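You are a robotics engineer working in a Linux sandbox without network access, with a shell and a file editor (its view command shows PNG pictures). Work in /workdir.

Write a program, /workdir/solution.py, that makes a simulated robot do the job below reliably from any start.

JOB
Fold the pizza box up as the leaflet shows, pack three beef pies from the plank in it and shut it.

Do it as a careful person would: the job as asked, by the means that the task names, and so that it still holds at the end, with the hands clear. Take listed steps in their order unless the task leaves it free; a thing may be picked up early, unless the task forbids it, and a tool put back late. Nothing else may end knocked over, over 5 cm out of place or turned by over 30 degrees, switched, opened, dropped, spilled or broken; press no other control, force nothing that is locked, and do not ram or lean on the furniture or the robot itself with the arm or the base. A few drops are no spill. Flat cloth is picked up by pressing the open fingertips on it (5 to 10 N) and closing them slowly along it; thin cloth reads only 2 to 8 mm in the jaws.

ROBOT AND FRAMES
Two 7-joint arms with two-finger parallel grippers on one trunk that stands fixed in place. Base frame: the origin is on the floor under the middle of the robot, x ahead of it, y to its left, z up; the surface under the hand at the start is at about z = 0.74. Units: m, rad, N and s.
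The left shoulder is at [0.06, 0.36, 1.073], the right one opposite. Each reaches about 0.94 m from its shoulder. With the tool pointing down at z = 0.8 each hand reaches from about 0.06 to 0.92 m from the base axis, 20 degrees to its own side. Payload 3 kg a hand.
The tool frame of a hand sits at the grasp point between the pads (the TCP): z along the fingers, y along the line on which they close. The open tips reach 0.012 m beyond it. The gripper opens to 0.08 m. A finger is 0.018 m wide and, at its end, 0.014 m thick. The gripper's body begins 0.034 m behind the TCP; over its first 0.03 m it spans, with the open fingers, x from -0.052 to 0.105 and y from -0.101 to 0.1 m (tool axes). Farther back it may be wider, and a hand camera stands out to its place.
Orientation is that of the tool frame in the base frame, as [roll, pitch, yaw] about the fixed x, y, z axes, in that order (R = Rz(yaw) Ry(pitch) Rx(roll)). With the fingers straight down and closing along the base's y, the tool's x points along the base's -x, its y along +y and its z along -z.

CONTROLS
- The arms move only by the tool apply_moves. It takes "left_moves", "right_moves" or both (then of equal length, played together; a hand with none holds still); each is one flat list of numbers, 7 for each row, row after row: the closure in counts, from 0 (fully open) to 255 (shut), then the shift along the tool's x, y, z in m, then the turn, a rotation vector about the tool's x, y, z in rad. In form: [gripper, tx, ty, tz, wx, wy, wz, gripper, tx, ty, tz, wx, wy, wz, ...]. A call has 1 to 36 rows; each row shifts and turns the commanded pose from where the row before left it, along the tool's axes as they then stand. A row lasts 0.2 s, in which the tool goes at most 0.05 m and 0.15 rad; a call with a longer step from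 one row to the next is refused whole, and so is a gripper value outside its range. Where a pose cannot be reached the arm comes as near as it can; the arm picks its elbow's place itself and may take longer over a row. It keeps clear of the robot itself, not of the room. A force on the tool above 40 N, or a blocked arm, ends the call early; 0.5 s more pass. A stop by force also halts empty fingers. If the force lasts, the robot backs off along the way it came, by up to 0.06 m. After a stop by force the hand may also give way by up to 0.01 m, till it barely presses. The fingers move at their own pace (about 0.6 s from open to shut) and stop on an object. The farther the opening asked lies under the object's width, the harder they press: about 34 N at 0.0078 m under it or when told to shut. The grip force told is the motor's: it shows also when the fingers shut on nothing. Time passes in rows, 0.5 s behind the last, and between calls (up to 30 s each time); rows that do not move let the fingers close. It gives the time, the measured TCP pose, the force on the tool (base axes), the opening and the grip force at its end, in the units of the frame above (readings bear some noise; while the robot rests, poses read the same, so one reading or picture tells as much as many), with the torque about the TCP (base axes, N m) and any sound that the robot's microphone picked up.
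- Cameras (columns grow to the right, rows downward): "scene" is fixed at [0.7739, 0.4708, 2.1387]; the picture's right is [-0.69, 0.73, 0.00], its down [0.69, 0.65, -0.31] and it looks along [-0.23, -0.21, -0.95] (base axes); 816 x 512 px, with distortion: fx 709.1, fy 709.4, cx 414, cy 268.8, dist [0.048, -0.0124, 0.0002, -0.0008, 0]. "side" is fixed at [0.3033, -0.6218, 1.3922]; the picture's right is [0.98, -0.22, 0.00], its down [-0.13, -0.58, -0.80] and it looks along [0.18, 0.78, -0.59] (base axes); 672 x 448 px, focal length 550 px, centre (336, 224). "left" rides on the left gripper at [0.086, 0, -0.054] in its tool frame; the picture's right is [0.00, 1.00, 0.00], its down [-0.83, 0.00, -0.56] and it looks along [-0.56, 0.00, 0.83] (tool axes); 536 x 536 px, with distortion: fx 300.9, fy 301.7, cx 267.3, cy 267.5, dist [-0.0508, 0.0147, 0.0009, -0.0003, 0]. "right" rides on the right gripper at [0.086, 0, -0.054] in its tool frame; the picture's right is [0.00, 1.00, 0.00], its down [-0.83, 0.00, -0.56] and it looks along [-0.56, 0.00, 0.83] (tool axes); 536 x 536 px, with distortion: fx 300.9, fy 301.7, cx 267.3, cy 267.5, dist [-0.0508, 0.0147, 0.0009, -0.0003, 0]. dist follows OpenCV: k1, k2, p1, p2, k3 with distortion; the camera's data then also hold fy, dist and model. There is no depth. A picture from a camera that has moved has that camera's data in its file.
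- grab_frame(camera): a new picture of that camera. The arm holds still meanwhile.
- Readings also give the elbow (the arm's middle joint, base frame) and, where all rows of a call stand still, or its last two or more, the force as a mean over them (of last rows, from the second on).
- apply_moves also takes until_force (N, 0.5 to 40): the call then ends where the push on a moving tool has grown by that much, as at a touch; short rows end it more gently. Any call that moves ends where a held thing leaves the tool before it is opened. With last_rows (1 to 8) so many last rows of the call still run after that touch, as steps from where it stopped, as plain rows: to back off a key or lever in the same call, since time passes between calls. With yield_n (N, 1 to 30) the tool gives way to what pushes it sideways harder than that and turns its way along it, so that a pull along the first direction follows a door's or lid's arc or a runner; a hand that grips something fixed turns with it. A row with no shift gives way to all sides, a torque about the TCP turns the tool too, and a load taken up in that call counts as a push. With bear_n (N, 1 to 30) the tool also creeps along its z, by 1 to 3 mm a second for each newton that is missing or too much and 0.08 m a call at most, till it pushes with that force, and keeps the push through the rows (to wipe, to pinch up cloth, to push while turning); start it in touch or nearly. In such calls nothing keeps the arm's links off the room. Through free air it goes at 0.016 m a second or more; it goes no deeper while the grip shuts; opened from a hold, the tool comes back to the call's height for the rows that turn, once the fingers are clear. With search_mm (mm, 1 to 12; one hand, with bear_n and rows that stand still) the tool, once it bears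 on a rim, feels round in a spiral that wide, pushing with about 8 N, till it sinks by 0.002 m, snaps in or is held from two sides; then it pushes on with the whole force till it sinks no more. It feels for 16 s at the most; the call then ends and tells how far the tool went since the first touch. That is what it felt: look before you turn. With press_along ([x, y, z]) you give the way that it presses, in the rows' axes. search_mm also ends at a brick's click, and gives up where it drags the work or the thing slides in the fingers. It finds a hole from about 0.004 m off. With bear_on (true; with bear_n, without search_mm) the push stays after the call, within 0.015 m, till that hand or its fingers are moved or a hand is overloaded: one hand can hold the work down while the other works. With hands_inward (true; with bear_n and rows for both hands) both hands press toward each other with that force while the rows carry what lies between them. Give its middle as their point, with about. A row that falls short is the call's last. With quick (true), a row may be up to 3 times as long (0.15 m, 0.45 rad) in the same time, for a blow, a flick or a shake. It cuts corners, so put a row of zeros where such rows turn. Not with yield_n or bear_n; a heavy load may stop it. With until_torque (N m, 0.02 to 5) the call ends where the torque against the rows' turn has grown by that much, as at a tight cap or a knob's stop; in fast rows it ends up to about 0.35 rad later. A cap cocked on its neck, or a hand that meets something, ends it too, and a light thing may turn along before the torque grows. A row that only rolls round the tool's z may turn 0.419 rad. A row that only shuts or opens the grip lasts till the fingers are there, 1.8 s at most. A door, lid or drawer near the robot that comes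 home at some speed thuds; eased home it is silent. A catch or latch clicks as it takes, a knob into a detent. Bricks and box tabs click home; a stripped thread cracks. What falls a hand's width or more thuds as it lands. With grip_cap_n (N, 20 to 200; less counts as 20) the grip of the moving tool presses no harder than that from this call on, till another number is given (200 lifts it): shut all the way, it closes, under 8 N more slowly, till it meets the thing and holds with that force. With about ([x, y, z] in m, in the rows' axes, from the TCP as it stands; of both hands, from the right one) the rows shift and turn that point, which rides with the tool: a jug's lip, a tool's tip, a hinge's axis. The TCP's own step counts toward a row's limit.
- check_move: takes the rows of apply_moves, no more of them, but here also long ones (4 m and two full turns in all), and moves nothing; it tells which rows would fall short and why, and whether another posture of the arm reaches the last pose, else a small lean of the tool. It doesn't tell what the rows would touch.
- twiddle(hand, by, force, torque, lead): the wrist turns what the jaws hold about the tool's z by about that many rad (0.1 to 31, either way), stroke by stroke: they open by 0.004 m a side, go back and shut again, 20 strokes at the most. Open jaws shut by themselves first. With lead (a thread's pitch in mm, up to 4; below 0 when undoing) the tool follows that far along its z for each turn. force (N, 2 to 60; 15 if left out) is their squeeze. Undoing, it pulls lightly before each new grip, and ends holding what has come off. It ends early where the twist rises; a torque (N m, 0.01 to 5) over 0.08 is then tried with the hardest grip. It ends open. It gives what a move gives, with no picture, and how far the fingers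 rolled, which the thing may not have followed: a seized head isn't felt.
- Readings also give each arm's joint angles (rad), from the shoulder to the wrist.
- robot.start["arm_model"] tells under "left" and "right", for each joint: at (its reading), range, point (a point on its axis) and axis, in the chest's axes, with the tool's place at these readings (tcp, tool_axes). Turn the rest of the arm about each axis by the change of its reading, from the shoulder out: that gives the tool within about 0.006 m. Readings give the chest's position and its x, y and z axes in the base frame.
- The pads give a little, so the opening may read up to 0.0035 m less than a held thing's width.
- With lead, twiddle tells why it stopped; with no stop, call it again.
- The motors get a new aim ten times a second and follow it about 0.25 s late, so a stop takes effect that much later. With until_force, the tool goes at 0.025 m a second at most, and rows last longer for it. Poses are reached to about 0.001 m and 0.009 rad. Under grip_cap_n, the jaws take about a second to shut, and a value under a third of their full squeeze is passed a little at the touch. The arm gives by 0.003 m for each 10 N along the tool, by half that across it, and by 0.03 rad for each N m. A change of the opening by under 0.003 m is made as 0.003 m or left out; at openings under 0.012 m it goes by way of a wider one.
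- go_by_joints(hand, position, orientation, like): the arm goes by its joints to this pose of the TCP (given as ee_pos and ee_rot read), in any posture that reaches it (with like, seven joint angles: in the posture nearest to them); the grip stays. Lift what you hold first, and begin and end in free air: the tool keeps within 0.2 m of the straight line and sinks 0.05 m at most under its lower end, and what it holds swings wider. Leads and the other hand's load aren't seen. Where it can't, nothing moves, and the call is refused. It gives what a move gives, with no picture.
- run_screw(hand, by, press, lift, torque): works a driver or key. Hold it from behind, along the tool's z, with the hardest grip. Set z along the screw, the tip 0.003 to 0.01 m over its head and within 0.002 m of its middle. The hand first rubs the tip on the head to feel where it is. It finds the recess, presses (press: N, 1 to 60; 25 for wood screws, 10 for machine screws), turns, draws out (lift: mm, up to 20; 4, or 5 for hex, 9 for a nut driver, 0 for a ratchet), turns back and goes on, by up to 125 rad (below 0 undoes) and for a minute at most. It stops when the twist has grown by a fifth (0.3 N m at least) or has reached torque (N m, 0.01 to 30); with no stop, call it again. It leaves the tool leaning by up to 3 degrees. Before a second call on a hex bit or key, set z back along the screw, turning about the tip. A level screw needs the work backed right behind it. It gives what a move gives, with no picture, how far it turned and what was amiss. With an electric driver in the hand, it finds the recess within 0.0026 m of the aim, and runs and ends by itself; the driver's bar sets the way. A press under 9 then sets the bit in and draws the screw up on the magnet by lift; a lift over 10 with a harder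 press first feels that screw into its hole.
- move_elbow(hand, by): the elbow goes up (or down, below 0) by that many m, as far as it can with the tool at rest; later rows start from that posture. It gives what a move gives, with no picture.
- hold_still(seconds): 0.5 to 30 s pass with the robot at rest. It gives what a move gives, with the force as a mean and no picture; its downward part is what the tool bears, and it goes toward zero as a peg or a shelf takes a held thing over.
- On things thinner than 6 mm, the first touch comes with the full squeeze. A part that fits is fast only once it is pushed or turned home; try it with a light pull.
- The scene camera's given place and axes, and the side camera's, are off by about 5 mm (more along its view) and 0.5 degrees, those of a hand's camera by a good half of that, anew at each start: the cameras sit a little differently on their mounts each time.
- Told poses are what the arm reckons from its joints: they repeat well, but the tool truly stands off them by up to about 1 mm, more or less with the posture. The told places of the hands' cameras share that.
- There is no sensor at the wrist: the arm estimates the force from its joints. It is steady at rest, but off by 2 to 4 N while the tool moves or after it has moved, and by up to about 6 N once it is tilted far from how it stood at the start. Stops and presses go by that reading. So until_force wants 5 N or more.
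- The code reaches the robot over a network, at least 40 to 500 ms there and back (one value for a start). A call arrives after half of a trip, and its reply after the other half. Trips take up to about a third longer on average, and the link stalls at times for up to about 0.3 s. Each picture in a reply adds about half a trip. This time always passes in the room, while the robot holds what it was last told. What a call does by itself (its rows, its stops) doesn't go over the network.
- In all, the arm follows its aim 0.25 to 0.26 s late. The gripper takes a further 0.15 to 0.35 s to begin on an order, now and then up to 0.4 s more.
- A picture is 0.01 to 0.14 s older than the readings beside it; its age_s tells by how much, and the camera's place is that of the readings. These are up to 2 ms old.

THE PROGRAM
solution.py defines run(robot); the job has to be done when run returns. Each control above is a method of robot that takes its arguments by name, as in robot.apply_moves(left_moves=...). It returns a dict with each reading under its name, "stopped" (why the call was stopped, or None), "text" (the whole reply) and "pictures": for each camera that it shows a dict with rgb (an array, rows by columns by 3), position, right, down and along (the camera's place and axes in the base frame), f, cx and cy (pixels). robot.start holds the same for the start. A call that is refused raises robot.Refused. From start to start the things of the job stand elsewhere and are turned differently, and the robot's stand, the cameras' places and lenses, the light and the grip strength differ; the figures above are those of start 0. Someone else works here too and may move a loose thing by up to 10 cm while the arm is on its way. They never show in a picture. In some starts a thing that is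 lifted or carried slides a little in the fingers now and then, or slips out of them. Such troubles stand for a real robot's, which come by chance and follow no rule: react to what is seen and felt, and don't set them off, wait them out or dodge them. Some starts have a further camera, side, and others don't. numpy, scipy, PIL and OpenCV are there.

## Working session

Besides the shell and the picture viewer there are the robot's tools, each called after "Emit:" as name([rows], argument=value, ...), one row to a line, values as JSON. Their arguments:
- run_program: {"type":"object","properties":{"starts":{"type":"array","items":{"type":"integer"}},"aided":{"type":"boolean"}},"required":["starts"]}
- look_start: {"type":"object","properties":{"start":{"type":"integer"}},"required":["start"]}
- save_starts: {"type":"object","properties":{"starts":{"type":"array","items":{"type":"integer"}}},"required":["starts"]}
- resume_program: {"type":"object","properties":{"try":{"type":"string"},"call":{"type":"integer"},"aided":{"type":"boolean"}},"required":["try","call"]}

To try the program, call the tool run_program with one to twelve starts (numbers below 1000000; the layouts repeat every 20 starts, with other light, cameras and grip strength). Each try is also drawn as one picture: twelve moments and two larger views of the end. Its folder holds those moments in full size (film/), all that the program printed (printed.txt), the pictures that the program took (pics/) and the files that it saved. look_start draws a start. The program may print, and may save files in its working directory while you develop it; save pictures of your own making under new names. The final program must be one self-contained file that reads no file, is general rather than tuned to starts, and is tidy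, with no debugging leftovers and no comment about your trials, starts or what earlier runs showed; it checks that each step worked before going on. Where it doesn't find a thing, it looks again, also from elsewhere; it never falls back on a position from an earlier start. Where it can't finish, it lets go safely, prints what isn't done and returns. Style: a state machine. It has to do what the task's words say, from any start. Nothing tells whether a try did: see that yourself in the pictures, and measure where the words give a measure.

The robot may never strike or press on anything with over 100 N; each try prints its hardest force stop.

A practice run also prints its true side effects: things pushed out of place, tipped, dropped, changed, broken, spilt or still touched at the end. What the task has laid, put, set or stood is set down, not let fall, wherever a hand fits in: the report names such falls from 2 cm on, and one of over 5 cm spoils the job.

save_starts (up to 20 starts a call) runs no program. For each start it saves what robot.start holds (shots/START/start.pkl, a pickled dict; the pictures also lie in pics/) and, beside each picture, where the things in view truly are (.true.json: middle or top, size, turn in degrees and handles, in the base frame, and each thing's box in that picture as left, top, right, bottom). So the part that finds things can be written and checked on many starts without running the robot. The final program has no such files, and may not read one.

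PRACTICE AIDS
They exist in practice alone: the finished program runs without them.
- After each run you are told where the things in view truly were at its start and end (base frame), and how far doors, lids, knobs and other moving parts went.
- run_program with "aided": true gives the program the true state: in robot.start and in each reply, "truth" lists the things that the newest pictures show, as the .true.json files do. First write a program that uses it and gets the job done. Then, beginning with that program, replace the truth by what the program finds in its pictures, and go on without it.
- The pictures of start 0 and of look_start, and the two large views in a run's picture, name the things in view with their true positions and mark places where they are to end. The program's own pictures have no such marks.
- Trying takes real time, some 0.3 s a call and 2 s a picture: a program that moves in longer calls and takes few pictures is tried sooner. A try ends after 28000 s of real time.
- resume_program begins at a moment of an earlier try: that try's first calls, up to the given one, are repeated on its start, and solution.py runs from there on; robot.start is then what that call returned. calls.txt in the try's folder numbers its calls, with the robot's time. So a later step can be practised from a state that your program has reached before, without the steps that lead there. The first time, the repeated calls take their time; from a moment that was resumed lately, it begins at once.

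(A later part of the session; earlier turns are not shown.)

```bash
cd /workdir; ls; wc -l src/*.py; cat src/a_head.py src/b_arms.py
```

```text
__pycache__
dev
pics
runs
shots
solution.py
src
start0
summ.py
   79 src/a_head.py
  171 src/b_arms.py
  135 src/c_model.py
  140 src/d_eyes.py
  447 src/e_fold.py
  291 src/f_job.py
  101 src/x_truth.py
 1364 total
"""Fold a pizza box as its leaflet shows, pack three pies in it and shut it.

Lengths are in mm and angles in degrees. The box frame has its origin on the table under the middle of the
box's floor, u across the box (away from the robot), v toward the front wall and z up.
"""
import re
from functools import partial

import cv2
import numpy as np
from scipy.spatial.transform import Rotation

HANDS = ('left', 'right')
SHOULDER = {'left': (60.0, 360.0), 'right': (60.0, -360.0)}
TABLE_Z = 740.0
UP = np.array([0.0, 0.0, 1.0])
TIP = 12.0              # the fingertips reach this far beyond the TCP
FINGER_HALF = 9.0       # half the width of a finger
FINGER_THICK = 14.0

CARD = 3.0
SIDE_HINGE, SIDE_DEPTH = 91.5, 47.5
EAR_HINGE = 93.2
WALL_HINGE, WALL_HEIGHT = 96.5, 48.3
TOP_WIDTH, INNER_DEPTH = 6.7, 45.0
LID_LENGTH = 183.2
WING_HINGE, WING_DEPTH = 87.1, 38.0
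FLAP_DEPTH = 37.5
FLAP_HINGE = WALL_HINGE + WALL_HEIGHT + LID_LENGTH
PIE_HEIGHT, PLANK = 28.0, 12.0
SIDE = {1: 'far', -1: 'near'}
END = {1: 'front', -1: 'back'}


def vec(*values):
    return np.array(values, float)


def sin(angle):
    return np.sin(np.radians(angle))


def cos(angle):
    return np.cos(np.radians(angle))


def turn(rotation_vector):
    """The matrix of a rotation vector given in degrees."""
    return Rotation.from_rotvec(np.radians(rotation_vector)).as_matrix()


def tool(yaw, lean=(0, 0)):
    """Fingers down. At yaw 0 the camera is on the robot's side; the wrist leans toward (u, v) by `lean`."""
    return turn((-lean[1], lean[0], 0)) @ turn((0, 0, yaw)) @ np.diag([-1.0, 1.0, -1.0])


class Trouble(Exception):
    """A step could not go on as planned."""


class OutOfReach(Trouble):
    """An arm came only near its aim."""


class Frame:
    """A place and heading on the table."""

    def __init__(self, x=0.0, y=0.0, heading=0.0):
        self.origin = vec(x, y, TABLE_Z)
        self.heading = heading
        self.axes = turn((0, 0, heading))

    def to_base(self, points):
        return np.asarray(points, float) @ self.axes.T + self.origin

    def from_base(self, points):
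        return (np.asarray(points, float) - self.origin) @ self.axes


class Arms:
    """Moves the hands through waypoints (place, orientation, opening) given in a frame on the table.

    A waypoint may leave out its last entries or hold None: these stay as they are.
    """

    def __init__(self, robot):
        self.robot = robot
        self.reply = robot.start
        self.frame = Frame()
        self.clicks = 0
        self.aim = {hand: self.measured(hand) for hand in HANDS}
        self.opening = {hand: min(80.0, self.width(hand)) for hand in HANDS}
        self.trail = {hand: [] for hand in HANDS}       # the poses passed since the hand was last in free air

    def measured(self, hand):
        return (1000 * vec(*self.reply[hand + '_ee_pos']),
                Rotation.from_euler('xyz', self.reply[hand + '_ee_rot']).as_matrix())

    def place(self, hand):
        return self.frame.from_base(self.measured(hand)[0])

    def aimed(self, hand):
        place, axes = self.aim[hand]
        return self.frame.from_base(place), self.frame.axes.T @ axes

    def give(self, hand):
        """How far the hand is pushed off its aim."""
        return self.place(hand) - self.aimed(hand)[0]

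    def width(self, hand):
        return 1000 * self.reply[hand + '_grip_width']

    def grip_force(self, hand):
        return self.reply[hand + '_gripper_force']

    def _take(self, reply):
        self.reply = reply
        heard = [line for line in reply['text'].splitlines() if 'heard' in line]
        self.clicks += sum(line.count('click') for line in heard)

    def _filled(self, hand, way):
        (place, axes), opening, full = self.aim[hand], self.opening[hand], []
        for point in [way] if isinstance(way, tuple) else way:
            p, r, w = point + (None,) * (3 - len(point))
            place = place if p is None else self.frame.to_base(p)
            axes = axes if r is None else self.frame.axes @ r
            opening = opening if w is None else w
            full.append((place, axes, opening))
        return full

    def move(self, ways, step=40.0, swing=7.5):
        """Play the hands' ways together, in rows of at most `step` mm and `swing` degrees."""
        ways = {hand: self._filled(hand, way) for hand, way in ways.items()}
        poses = {hand: [self.aim[hand] + (self.opening[hand],)] for hand in ways}
        for index in range(max(map(len, ways.values()))):
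            legs = {}
            for hand, way in ways.items():
                (p0, r0, _), (p1, r1, opening) = poses[hand][-1], way[min(index, len(way) - 1)]
                legs[hand] = p0, r0, p1 - p0, Rotation.from_matrix(r0.T @ r1).as_rotvec(degrees=True), opening
            size = max(max(np.linalg.norm(leg[2]) / step, np.linalg.norm(leg[3]) / swing) for leg in legs.values())
            count = max(1, int(np.ceil(size - 1e-6)))
            for hand, (p0, r0, shift, spin, opening) in legs.items():
                poses[hand] += [(p0 + shift * k / count, r0 @ turn(spin * k / count), opening)
                                for k in range(1, count + 1)]
        for first in range(0, len(next(iter(poses.values()))) - 1, 36):
            self._play({hand: chain[first:first + 37] for hand, chain in poses.items()})

    def _play(self, chains):
        rows = {}
        for hand, chain in chains.items():
            rows[hand + '_moves'] = [
                float(value) for (p0, r0, _), (p1, r1, opening) in zip(chain, chain[1:])
                for value in (round(255 * (1 - opening / 80)), *(r0.T @ (p1 - p0) / 1000),
                              *Rotation.from_matrix(r0.T @ r1).as_rotvec())]
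        self._take(self.robot.apply_moves(**rows))
        why = self.reply['stopped'] or ('out of reach' if 'out of reach' in self.reply['text'] else None)
        for hand, chain in chains.items():
            self.aim[hand] = self.measured(hand) if why else chain[-1][:2]
            reached = np.argmin([np.linalg.norm(pose[0] - self.aim[hand][0]) for pose in chain]) if why else len(chain) - 1
            self.opening[hand] = chain[reached][2]
            self.trail[hand] += chain[:reached]
        if why and 'left the tool' not in why:
            raise Trouble(why) if self.reply['stopped'] else OutOfReach(why)
        if why and len(chain) > 2:      # a light touch sets this stop off too; the eyes tell what is held
            row = min(max(2, int(re.search(r'row (\d+)', why + ' row 2').group(1))), len(chain) - 1)
            self.move({hand: self._waypoints(chain[row:]) for hand, chain in chains.items()})

    def _waypoints(self, poses):
        return [(self.frame.from_base(place), self.frame.axes.T @ axes, opening) for place, axes, opening in poses]

    def fly(self, ways, **pace):
        """Move through free air, and reckon on from where the hands arrive."""
        try:
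            self.move(ways, **pace)
        finally:
            for hand in ways:
                self.trail[hand] = []
        for hand in ways:
            place, axes = self.measured(hand)
            astray = Rotation.from_matrix(axes.T @ self.aim[hand][1]).magnitude() > 0.015
            self.aim[hand] = place, axes if astray else self.aim[hand][1]

    def trust_heights(self):
        for hand, (place, axes) in self.aim.items():
            self.aim[hand] = vec(*place[:2], self.measured(hand)[0][2]), axes

    def back_out(self, distance=15):
        """Retrace the last bit of the hands' ways, to take the load off."""
        ways = {}
        for hand, trail in self.trail.items():
            far = [i for i, pose in enumerate(trail) if np.linalg.norm(pose[0] - self.aim[hand][0]) > distance]
            way = trail[far[-1] if far else 0:][::-1]
            if way:
                ways[hand] = self._waypoints(way)
        if ways:
            self.fly(ways)

    def grip(self, hand, opening):
        self.move({hand: [(None, None, opening)] * 4})

    def wait(self, seconds):
        self._take(self.robot.hold_still(seconds=seconds))

    def elbow_aside(self, hand):
        reach = self.measured(hand)[0][:2] - SHOULDER[hand]
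        elbow = 1000 * vec(*self.reply[hand + '_elbow'][:2]) - SHOULDER[hand]
        return abs(reach[0] * elbow[1] - reach[1] * elbow[0]) / np.linalg.norm(reach)

    def lift_elbows(self, limit=40):
        """Bring back elbows that have swung aside, where they could meet the room."""
        for hand in HANDS:
            if self.elbow_aside(hand) > limit:
                self._take(self.robot.move_elbow(hand=hand, by=0.3))
                self.aim[hand] = self.measured(hand)
            if self.elbow_aside(hand) > 150 and self.place(hand)[2] > 200:
                place, axes = self.measured(hand)
                mirror, reach = (-1 if hand == 'left' else 1), place[:2] - SHOULDER[hand]
                bearing, yaw = np.arctan2(reach[1], reach[0]), np.arctan2(-axes[0, 1], axes[1, 1])
                like = [mirror * bearing, 0, 0, 2.3, 0, 0.9, mirror * (bearing - yaw)]
                try:
                    self._take(self.robot.go_by_joints(hand=hand, position=list(place / 1000), like=like,
                                                       orientation=self.reply[hand + '_ee_rot']))
                except self.robot.Refused:
                    continue
                self.aim[hand] = self.measured(hand)

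    def press(self, hand, u, v, axes, opening, depth, hover=110):
        """Set the fingertips on flat card and aim `depth` below it."""
        corners = [(x, y, TIP) for x in (-FINGER_HALF, FINGER_HALF)
                   for y in (-opening / 2 - FINGER_THICK, opening / 2 + FINGER_THICK)]
        touch = CARD - min((axes @ corner)[2] for corner in corners)
        self.fly({hand: [(vec(u, v, hover), axes, opening), (vec(u, v, touch + 8),), (vec(u, v, touch + 3),)]})
        self.move({hand: (vec(u, v, touch - depth),)}, step=2.5)
        if abs(self.give(hand)[2] - depth) > 3.5:
            raise Trouble('the fingertips did not come down on flat card')

    def feel_table(self, poses):
        """Touch the table at waypoints that are reckoned to lie on it; tells how much higher each hand finds it."""
        self.fly({hand: [(place + height * UP, *rest) for height in (70, 8, 3, 3)] for hand, (place, *rest) in poses.items()})
        self.move({hand: [(pose[0] - 2.5 * UP,)] * 2 for hand, pose in poses.items()}, step=1)
        level = {hand: self.give(hand)[2] - 2.5 for hand in poses}
        if max(level.values()) > 1.8:
            raise Trouble('a finger did not come down on the bare table')
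        return {hand: height if height > -1.6 else 0.0 for hand, height in level.items()}     # else beyond its edge

    def rise(self, hand, height=110):
        place, _ = self.aimed(hand)
        self.fly({hand: [(place + 6 * UP,), (place + 14 * UP,), (vec(*place[:2], max(height, place[2] + 14)),)]})
```

```bash
cd /workdir; cat src/f_job.py; cat src/x_truth.py
```

```text
def both(name, angle):
    return {f'{side} {name}': angle for side in SIDE.values()}


class Job:
    """The state machine. Every state acts, then looks; what is seen decides which state comes next."""

    STEPS = {'find': 'finding the box', 'place': 'sliding the card within reach', 'sides': 'folding the side walls',
             'back_ears': 'folding the back ears', 'front_ears': 'folding the front ears',
             'front': 'raising the front wall', 'roll': 'rolling the front wall over', 'tabs': 'seating the tabs',
             'drag': 'sliding the tray back within reach',
             'wings': 'folding the wings', 'flap': 'folding the flap', 'lid_off_table': 'lifting the lid',
             'lid_up': 'raising the back wall', 'find_pies': 'finding the pies', 'pack': 'packing the pies',
             'shut': 'shutting the lid', 'press': 'pressing the lid home'}
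    TRIES = {'pack': 10, 'find_pies': 10, 'find': 8}
    SPRUNG_BACK = {'front': 53, 'top': 52, 'inner': 56}
    USUAL = {'sides': both('side', 78), 'back_ears': both('back ear', 91), 'front_ears': both('front ear', 91),
             'front': {'front': 37, 'top': 3, 'inner': 34}, 'roll': SPRUNG_BACK, 'tabs': SPRUNG_BACK,
             'wings': both('wing', 44), 'flap': {'flap': 102}, 'lid_off_table': {'back': 12, 'lid': -2},
             'lid_up': {'back': 34, 'lid': 7}, 'shut': {'back': 90, 'lid': 75, **both('wing', 87)},
             'press': {'lid': 89}}      # the angles at which a step tends to leave the creases that it works on
    LOCKED = {'front': 89.6, 'top': 80.5, 'inner': 99, **both('side', 88.7), **both('front ear', 89.6)}
    SURVEYS = ((480, 40), (600, 120), (440, -120), (600, -120))
    PIE_SURVEYS = ((90, 360, 260, 0), (150, 380, 300, 50), (-20, 220, 260, 0), (230, 250, 260, 0))
    SLOTS = ((36, 24, 0), (-36, 24, 0), (0, -38, -90))      # u, v and the hand's yaw for each pie

    def __init__(self, robot):
        self.arms, self.eyes = Arms(robot), Eyes(robot)
        self.folder = Folder(self.arms)
        self.mishaps = Trouble, robot.Refused
        self.tries = dict.fromkeys(self.STEPS, 0)
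        self.box = Box(np.zeros(len(COORDINATES)))
        self.usual = {}
        self.calibrated = False
        self.work_x = None
        self.clicks_before_roll = None
        self.pies = []

    def run(self):
        state = 'find'
        while state != 'done':
            if self.tries[state] >= self.TRIES.get(state, 5):
                print(f'Not finished: {self.STEPS[state]} did not succeed, and the steps after it are not done.')
                return
            self.tries[state] += 1
            self.usual = self.USUAL.get(state, self.usual)
            self.attempt(state, getattr(self, state))
            state = self.next_state() if self.calibrated and self.attempt(state, self.look) else 'find'
        print('The box is folded, packed and shut.')

    def attempt(self, state, action):
        try:
            action()
            return True
        except self.mishaps as mishap:
            print(f'While {self.STEPS[state]}: {mishap}')
            self.let_go()
            return False

    def let_go(self):
        arms = self.arms
        away = [self.folder.fall_out] if self.folder.in_line() else [partial(arms.rise, hand, 150) for hand in HANDS]
        for step in [arms.back_out] + away:
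            try:
                step()
            except self.mishaps as mishap:
                print(f'While letting go: {mishap}')

    def next_state(self):
        angle = self.box.angle

        def all_over(least, ending):
            return all(value >= least for name, value in angle.items() if name.endswith(ending))

        if self.loose_tabs():
            if angle['front'] > 82 and self.clicks_before_roll is not None:
                return 'tabs'
            if max(angle['far side'], angle['near side']) < 10 and not self.in_place(12, 3):
                return 'place'
            if not all_over(60 if all_over(40, 'back ear') else 68, 'side'):
                return 'sides'
            if not all_over(80, 'back ear'):
                return 'back_ears'
            if not all_over(80, 'front ear'):
                return 'front_ears'
            return 'front' if angle['front'] < 28 else 'roll'
        if angle['lid'] > 65 and angle['back'] > 80 and all_over(70, 'wing'):
            return 'done' if angle['lid'] > 86.5 else 'press'
        if angle['back'] + angle['lid'] < 75 and self.tries['drag'] < 3 and not self.in_place(40, 10):
            return 'drag'
        if angle['back'] + angle['lid'] < 5.5:
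            return 'wings' if not all_over(33, 'wing') else 'flap' if angle['flap'] < 92 else 'lid_off_table'
        if angle['back'] < 26:
            return 'lid_up'
        return 'shut' if len(self.packed()) >= 3 else 'pack' if self.loose_pies() else 'find_pies'

    def view(self, left, right):
        """Pictures from both hands, each at (u, v, height, yaw), tipped so that its camera looks well down."""
        arms, ways = self.arms, {}
        for hand, (u, v, height, yaw) in zip(HANDS, (left, right)):
            here = arms.aimed(hand)[0]
            ways[hand] = [(vec(*here[:2], max(height - 50, here[2])),),
                          (vec(u, v, height), tool(yaw, (20 * cos(yaw), 20 * sin(yaw))), 80)]
        try:
            arms.fly(ways)
        except OutOfReach:
            pass        # a picture from nearly there serves as well
        arms.lift_elbows()
        return [self.eyes.picture(hand) for hand in HANDS]

    def take_box(self, box):
        self.box, self.arms.frame = box, box.frame

    def look(self):
        """Bring what is known of the box and the pies up to date; if the box has shifted, look again from over it."""
        for _ in range(3):
            z = 270 if max(self.box.angle['back'], self.usual.get('back', 0)) > 25 else 200
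            views = self.view((70, 20, z, -85), (70, -280, z, -60)) + self.view((0, 70, z, -10), (0, -220, z, 10))
            box = self.eyes.track(self.box, views, self.usual, {} if self.loose_tabs() else self.LOCKED)
            if box is None:
                raise Trouble('the box is not to be seen')
            shift = np.abs((box.state - self.box.state)[:3] * (1, 1, 4)).max()
            self.take_box(box)
            if shift < 25:
                break
        self.usual = {}
        if box.angle['back'] + box.angle['lid'] < 75:
            self.pies = self.eyes.pies(views[::2], self.pies)

    def find(self):
        """Search from high up, each time from somewhere else; the first views of the card also gauge the cameras."""
        self.arms.frame = Frame(*self.SURVEYS[(self.tries['find'] - 1) // 2 % len(self.SURVEYS)], 0)
        views = self.view((50, 160, 280, -10), (50, -160, 280, 10))
        box = self.eyes.search(self.box.having(self.usual), views) or self.eyes.search(self.box, views)
        if box is None:
            raise Trouble('the box is not in view')
        self.take_box(box)
        if not self.calibrated:
            for left, right in (((20, 60, 200, -10), (20, -230, 200, 10)), ((20, 40, 190, -90), (20, -300, 190, -60)),
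                                ((40, 120, 180, 50), (20, -220, 190, 90))):
                views += self.view(left, right)
            self.take_box(self.eyes.calibrate(self.box, views))
            self.calibrated = True
            self.pies = self.eyes.pies(views, [])

    def work_place(self):
        """Square to the robot, as near as the table allows, and clear of the pies' plank."""
        x = self.work_x or 435
        y = min([-20] + [pie[1] - 300 for pie in self.pies if abs(pie[0] - x) < 150])
        return Frame(x, max(y, -50), 0)

    def in_place(self, shift, twist):
        here, goal = self.box.frame, self.work_place()
        return self.work_x and np.abs(here.origin - goal.origin).max() < shift and abs(here.heading) < twist

    def table_reaches(self, x):
        """Feel with a fingertip, beside the card, whether the table's top reaches to x."""
        arms = self.arms
        spots = [vec(x, y, TABLE_Z) for y in (0, 50, -50, 100, -100, 150, -150, -200, -250, -300)]
        free = [spot for spot, (u, v, _) in zip(spots, self.box.frame.from_base(spots)) if abs(u) > 165 or not -390 < v < 225]
        if not free:
            return True
        arms.frame = Frame(x, free[0][1], 0)
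        hand, other, away = ('left', 'right', -300) if free[0][1] >= 0 else ('right', 'left', 300)
        try:
            arms.fly({hand: (vec(0, 0, 120), tool(0), 0), other: (vec(130, away, 200), tool(0))})
            arms.fly({hand: [(vec(0, 0, TIP + 10),), (vec(0, 0, TIP + 4),)]})
            arms.move({hand: [(vec(0, 0, TIP - 4),)] * 2}, step=1)
            found = arms.give(hand)[2] > 2
            arms.rise(hand, 60)
        finally:
            arms.frame = self.box.frame
        return found

    def place(self):
        """Slide the flat card to where both arms can work on it."""
        if self.work_x is None:
            found_x = self.box.frame.origin[0]
            self.work_x = next((x for x in np.arange(np.clip(found_x + 20, 405, 435), 560, 30)
                                if x > found_x - 45 or self.table_reaches(x - 115)), 560)
            self.look()
        self.bring_to_work_place(self.folder.slide)

    def drag(self):
        self.bring_to_work_place(self.folder.drag_tray)

    def bring_to_work_place(self, bring):
        goal = self.work_place()
        bring(goal)
        self.take_box(self.box.having({'x': goal.origin[0], 'y': goal.origin[1], 'heading': goal.heading}))

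    def sides(self):
        self.folder.fold_sides(self.box.angle)

    def ears(self, end):
        self.folder.fold_ears(end, [s for s in SIDE if self.box.angle[f'{SIDE[s]} {END[end]} ear'] < 80])

    def back_ears(self):
        self.ears(-1)

    def front_ears(self):
        self.ears(1)

    def front(self):
        self.folder.raise_front(self.box.angle)

    def roll(self):
        self.clicks_before_roll = self.arms.clicks
        self.folder.roll_front(self.box.angle)
        self.folder.seat_tabs(self.loose_tabs())

    def tabs(self):
        self.folder.straddle_front()
        self.folder.seat_tabs(self.loose_tabs())

    def loose_tabs(self):
        return 2 if self.clicks_before_roll is None else max(0, 2 - (self.arms.clicks - self.clicks_before_roll))

    def wings(self):
        self.folder.fold_wings(self.box.angle)

    def flap(self):
        self.folder.fold_flap(self.box.angle['flap'])

    def lid_off_table(self):
        self.folder.start_lid(self.box.angle['flap'])

    def lid_up(self):
        self.folder.raise_lid(self.box.angle['back'] + self.box.angle['lid'])

    def packed(self):
        return [pie for pie in map(self.box.frame.from_base, self.pies) if np.abs(pie[:2]).max() < 75]

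    def loose_pies(self):
        return [pie for pie in map(self.box.frame.from_base, self.pies) if np.abs(pie[:2]).max() > 110]

    def find_pies(self):
        spot = self.PIE_SURVEYS[(self.tries['find_pies'] - 1) % len(self.PIE_SURVEYS)]
        self.pies = self.eyes.pies(self.view(spot, (20, -230, 280, 10))[:1], self.pies)

    def hover_over_pie(self):
        """Bring the open fingers over the nearest loose pie, following it if it has been moved."""
        arms, pie = self.arms, min(self.loose_pies(), key=lambda p: p[1])
        for _ in range(4):
            gaps = [p - pie for p in self.loose_pies() if 30 < np.linalg.norm(p - pie) < 130]
            yaw = min((0, -30, 30, -60, 60, -90),
                      key=lambda a: max([0.5] + [abs(tool(a)[:, 1] @ gap) / np.linalg.norm(gap) for gap in gaps]))
            arms.fly({'left': [(vec(*arms.aimed('left')[0][:2], 160),), (vec(*pie[:2], 130), tool(yaw), 76)]})
            arms.lift_elbows()
            self.pies = self.eyes.pies([self.eyes.picture('left')], self.pies)
            if not self.loose_pies():
                break
            aimed, pie = pie, min(self.loose_pies(), key=lambda p: np.linalg.norm(p - pie))
            if np.linalg.norm((pie - aimed)[:2]) < 20:
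                return pie
        raise Trouble('the pie is no longer there')

    def pack(self):
        arms, frame = self.arms, self.box.frame
        u, v, yaw = max(self.SLOTS, key=lambda slot: min([56] + [np.linalg.norm(p[:2] - slot[:2]) for p in self.packed()]))
        pie = self.hover_over_pie()
        hold = vec(*pie[:2], pie[2] + 4)
        arms.fly({'left': [(vec(*pie[:2], 90),), (hold + 24 * UP,)]})
        arms.move({'left': (hold,)}, step=10)
        if arms.give('left')[2] > 2.5:
            raise Trouble('a finger came down on the pie')
        arms.grip('left', 46)
        gate = vec(u, v) + (pie[:2] - (u, v)) * min(1, 185 / np.linalg.norm(pie[:2] - (u, v)))
        try:
            if arms.grip_force('left') < 1.2:
                raise Trouble('the fingers did not meet the pie')
            arms.move({'left': [(hold + 10 * UP,), (vec(*pie[:2], 65),), (vec(*gate, 65), tool(yaw)), (vec(*gate, 77),),
                                (vec(u, v, 77),), (vec(u, v, 32),), (vec(u, v, 26),), (vec(u, v, CARD + 18),)]}, step=30)
        except Trouble:
            if arms.grip_force('left') > 1.2:
                arms.fly({'left': [(vec(*arms.aimed('left')[0][:2], 82),), (vec(*pie[:2], 82),), (hold + 8 * UP,), (hold,)]}, step=25)
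                arms.grip('left', 70)
            raise
        self.pies = [p for p in self.pies if np.linalg.norm(p - frame.to_base(pie)) > 40]
        arms.grip('left', 64)
        arms.rise('left', 120)

    def shut(self):
        self.folder.shut_lid(self.box.angle)

    def press(self):
        self.folder.press_lid()


def run(robot):
    Job(robot).run()
# ---------------- development only: perception from the truth, logs and data
import pickle
np.set_printoptions(precision=1, suppress=True, linewidth=200)
_LOG = open('log.txt', 'w')
def log(*a): print(*a, file=_LOG, flush=True)
NAMES = {'left side':'far side','right side':'near side','left front ear':'far front ear','right front ear':'near front ear','left back ear':'far back ear','right back ear':'near back ear','front wall':'front','wall top':'top','inner wall':'inner','back wall':'back','lid':'lid','left lid wing':'far wing','right lid wing':'near wing','lid flap':'flap'}
SHORT = {'far side':'fS','near side':'nS','far front ear':'fFe','near front ear':'nFe','far back ear':'fBe','near back ear':'nBe','far wing':'fW','near wing':'nW'}
def show(angle, prev=None): return ' '.join('%s=%.0f'%(SHORT.get(k,k),v) for k,v in angle.items() if abs(v-(prev or {}).get(k,0))>1.5)
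class TBox:
    def __init__(s, frame, angle): s.frame, s.angle = frame, dict(angle)
_ANG = {}
def true_state(things, old=None):
    T = {t['name'].replace('pizza box ',''): t for t in things}
    angle = dict(old.angle) if old else {k: 0.0 for k in NAMES.values()}
    angle.update(_ANG); angle.update({NAMES[k]: t['now'] for k, t in T.items() if k in NAMES})
    _ANG.update(angle)
    if 'pizza box' not in T: return TBox(old.frame if old else None, angle)
    t = T['pizza box']; th = (t['yaw']+360) % 360-180; A = [(0,0)]; P = [t['centre'][:2]]
    ref = {'left side':(91.5,0),'right side':(-91.5,0),'back wall':(0,-96.5),'front wall':(0,96.5)}
    if abs(angle['back']) < 1:
        ref['lid'] = (0,-144.8)
        if abs(angle['lid']) < 1: ref.update({'left lid wing':(87.1,-236.3),'right lid wing':(-87.1,-236.3),'lid flap':(0,-328)})
    for k, q in ref.items():
        if k in T: A.append(q); P.append(T[k]['pivot'][:2])
    A = np.array(A,float); P = np.array(P)*1000
    if len(A) > 3:
        a = A-A.mean(0); p = P-P.mean(0); th = np.degrees(np.arctan2((a[:,0]*p[:,1]-a[:,1]*p[:,0]).sum(), (a*p).sum()))
    return TBox(Frame(*(P.mean(0)-turn((0,0,th))[:2,:2]@A.mean(0)), th), angle)
def true_pies(things):
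    out = []
    for t in things:
        if t['name'] == 'beef pie' and all(np.linalg.norm(vec(*t['centre'])*1000-p) > 10 for p in out): out.append(vec(*t['centre'])*1000)
    return out
DATA = []; _NOW = [0]
_Eyes = Eyes; _STEP = ['']
class Eyes(_Eyes):
    n = 0; state = None
    def picture(s, hand):
        r = s.robot.grab_frame(camera=hand); p = r['pictures'][hand]; v = View(hand, p, s.mounts[hand])
        v.raw = dict({k: x for k, x in p.items() if k != 'rgb'}, truth=r.get('truth', []), name=hand, n=s.n); s.n += 1
        return v
    def note(s, tag, views, box, **more):
        things = [t for v in views for t in v.raw['truth']]; old = getattr(s, 'seen', None); line = '%-13s t=%.0f '%(tag, _NOW[0])
        line += 'box %.0f %.0f %.1f '%tuple(box.state[:3])+show(box.angle, old and old.angle) if box else 'NOT SEEN'
        d = dict(tag=tag, views=[v.raw for v in views], seen=box and box.state, mounts={h: m.copy() for h, m in s.mounts.items()}, **more)
        if things:
            st = s.state = true_state(things, s.state)
            if st.frame: d.update(pose=(*st.frame.origin[:2], st.frame.heading), angle=dict(st.angle), pies=true_pies(things))
            if box and st.frame:
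                e = box.state[:3]-d['pose']; bad = ['%s=%.0f'%(SHORT.get(k,k), a) for k, a in st.angle.items() if abs(a-box.angle[k]) > (2 if k == 'lid' else 9 if 'ear' in k else 5.5)]
                if bad or np.abs(e*(1,1,3)).max() > 2.2: line += ' !TRUE %s '%e+' '.join(bad)
        s.seen = box or old; DATA.append(d); pickle.dump(DATA, open('data.pkl', 'wb')); log(line)
    def track(s, box, views, usual, fixed):
        new = _Eyes.track(s, box, views, usual, fixed); s.note(_STEP[0], views, new, before=box.state, usual=usual, fixed=fixed); return new
    def calibrate(s, box, views):
        new = _Eyes.calibrate(s, box, views); s.note('calib', views, new); return new
    def search(s, shape, views):
        new = _Eyes.search(s, shape, views)
        if new is None or _NOW[0] > 15: s.note('search', views, new, before=shape.state)
        return new
    def pies(s, views, known):
        out = _Eyes.pies(views, known); T = true_pies([t for v in views for t in v.raw['truth']])
        if _STEP[0] in ('pack', 'find_pies'): print('   pies', *[p.round(0) for p in out], 'true', *T, file=_TRACE)
        return out
_attempt = Job.attempt
def _att(s, state, action):
    _STEP[0] = state; return _attempt(s, state, action)
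Job.attempt = _att
def _swivel(s, h):
    d = s.measured(h)[0][:2]-SHOULDER[h]; e = 1000*vec(*s.reply[h+'_elbow'][:2])-SHOULDER[h]
    return (d[0]*e[1]-d[1]*e[0])/np.linalg.norm(d)
_TRACE = open('trace.txt', 'w'); _take0 = Arms._take; _play0 = Arms._play
def _trace(s, hands, mark=''):
    import sys
    _NOW[0] = s.reply['time']; f = sys._getframe(1); names = []
    while f: names.append(f.f_code.co_name); f = f.f_back
    who = '/'.join([n for n in names if n not in ('_trace','_play','move','fly','run','<module>','_run_code','_run_module_code','run_path','_run_module_as_main','<genexpr>')][:2])
    ang = {NAMES[k]: t['now'] for t in s.reply.get('truth', []) for k in [t['name'].replace('pizza box ','')] if k in NAMES}
    _ANG.update(ang); prev = getattr(s, '_ang', {}); ch = show(ang, prev); s._ang = {**prev, **{k: v for k, v in ang.items() if abs(v-prev.get(k,0)) > 1.5}}
    line = '%s%.0f %s '%(mark, s.reply['time'], who)+' '.join('%s%s e%s F%s w%.0f g%.0f'%(h[0], s.place(h).round(0), s.give(h), (s.frame.axes.T@vec(*s.reply[h+'_contact_force'])).round(0), s.width(h), s.grip_force(h)) for h in hands)+' elb %.0f %.0f y%.0f '%(_swivel(s,'left'), _swivel(s,'right'), 1000*s.reply['left_elbow'][1])+ch
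    line = line.replace('. ',' ').replace('.]',']').replace('[ ','[').replace('[ ','[').replace('  ',' ').replace('  ',' ')
    print(line, file=_TRACE, flush=True); return line
def _play(s, chains):
    try: _play0(s, chains)
    except Trouble:
        log(_trace(s, chains, 'STOP ')); log('   ', (s.reply['stopped'] or '')[:110], *_extra(s)); raise
    _trace(s, chains)
    if _extra(s): log('  NOTE t=%.0f'%s.reply['time'], *_extra(s))
def _extra(s): return [l[:200] for l in s.reply['text'].split('\n') if l.strip() and not l.startswith(('left_','right_','time','chest','stop','hardest')) and 'joints allow' not in l]
Arms._play = _play
_let_go0 = Job.let_go
def _let_go(s):
    import sys
    log('  TROUBLE', str(sys.exc_info()[1])[:80]); _let_go0(s); s._troubles = getattr(s, '_troubles', 0)+1
    if s._troubles >= MAX_TROUBLES: raise SystemExit
Job.let_go = _let_go
MAX_TROUBLES = 5
_run0 = run
def run(robot):
    try: _run0(robot)
    except SystemExit: pass
```

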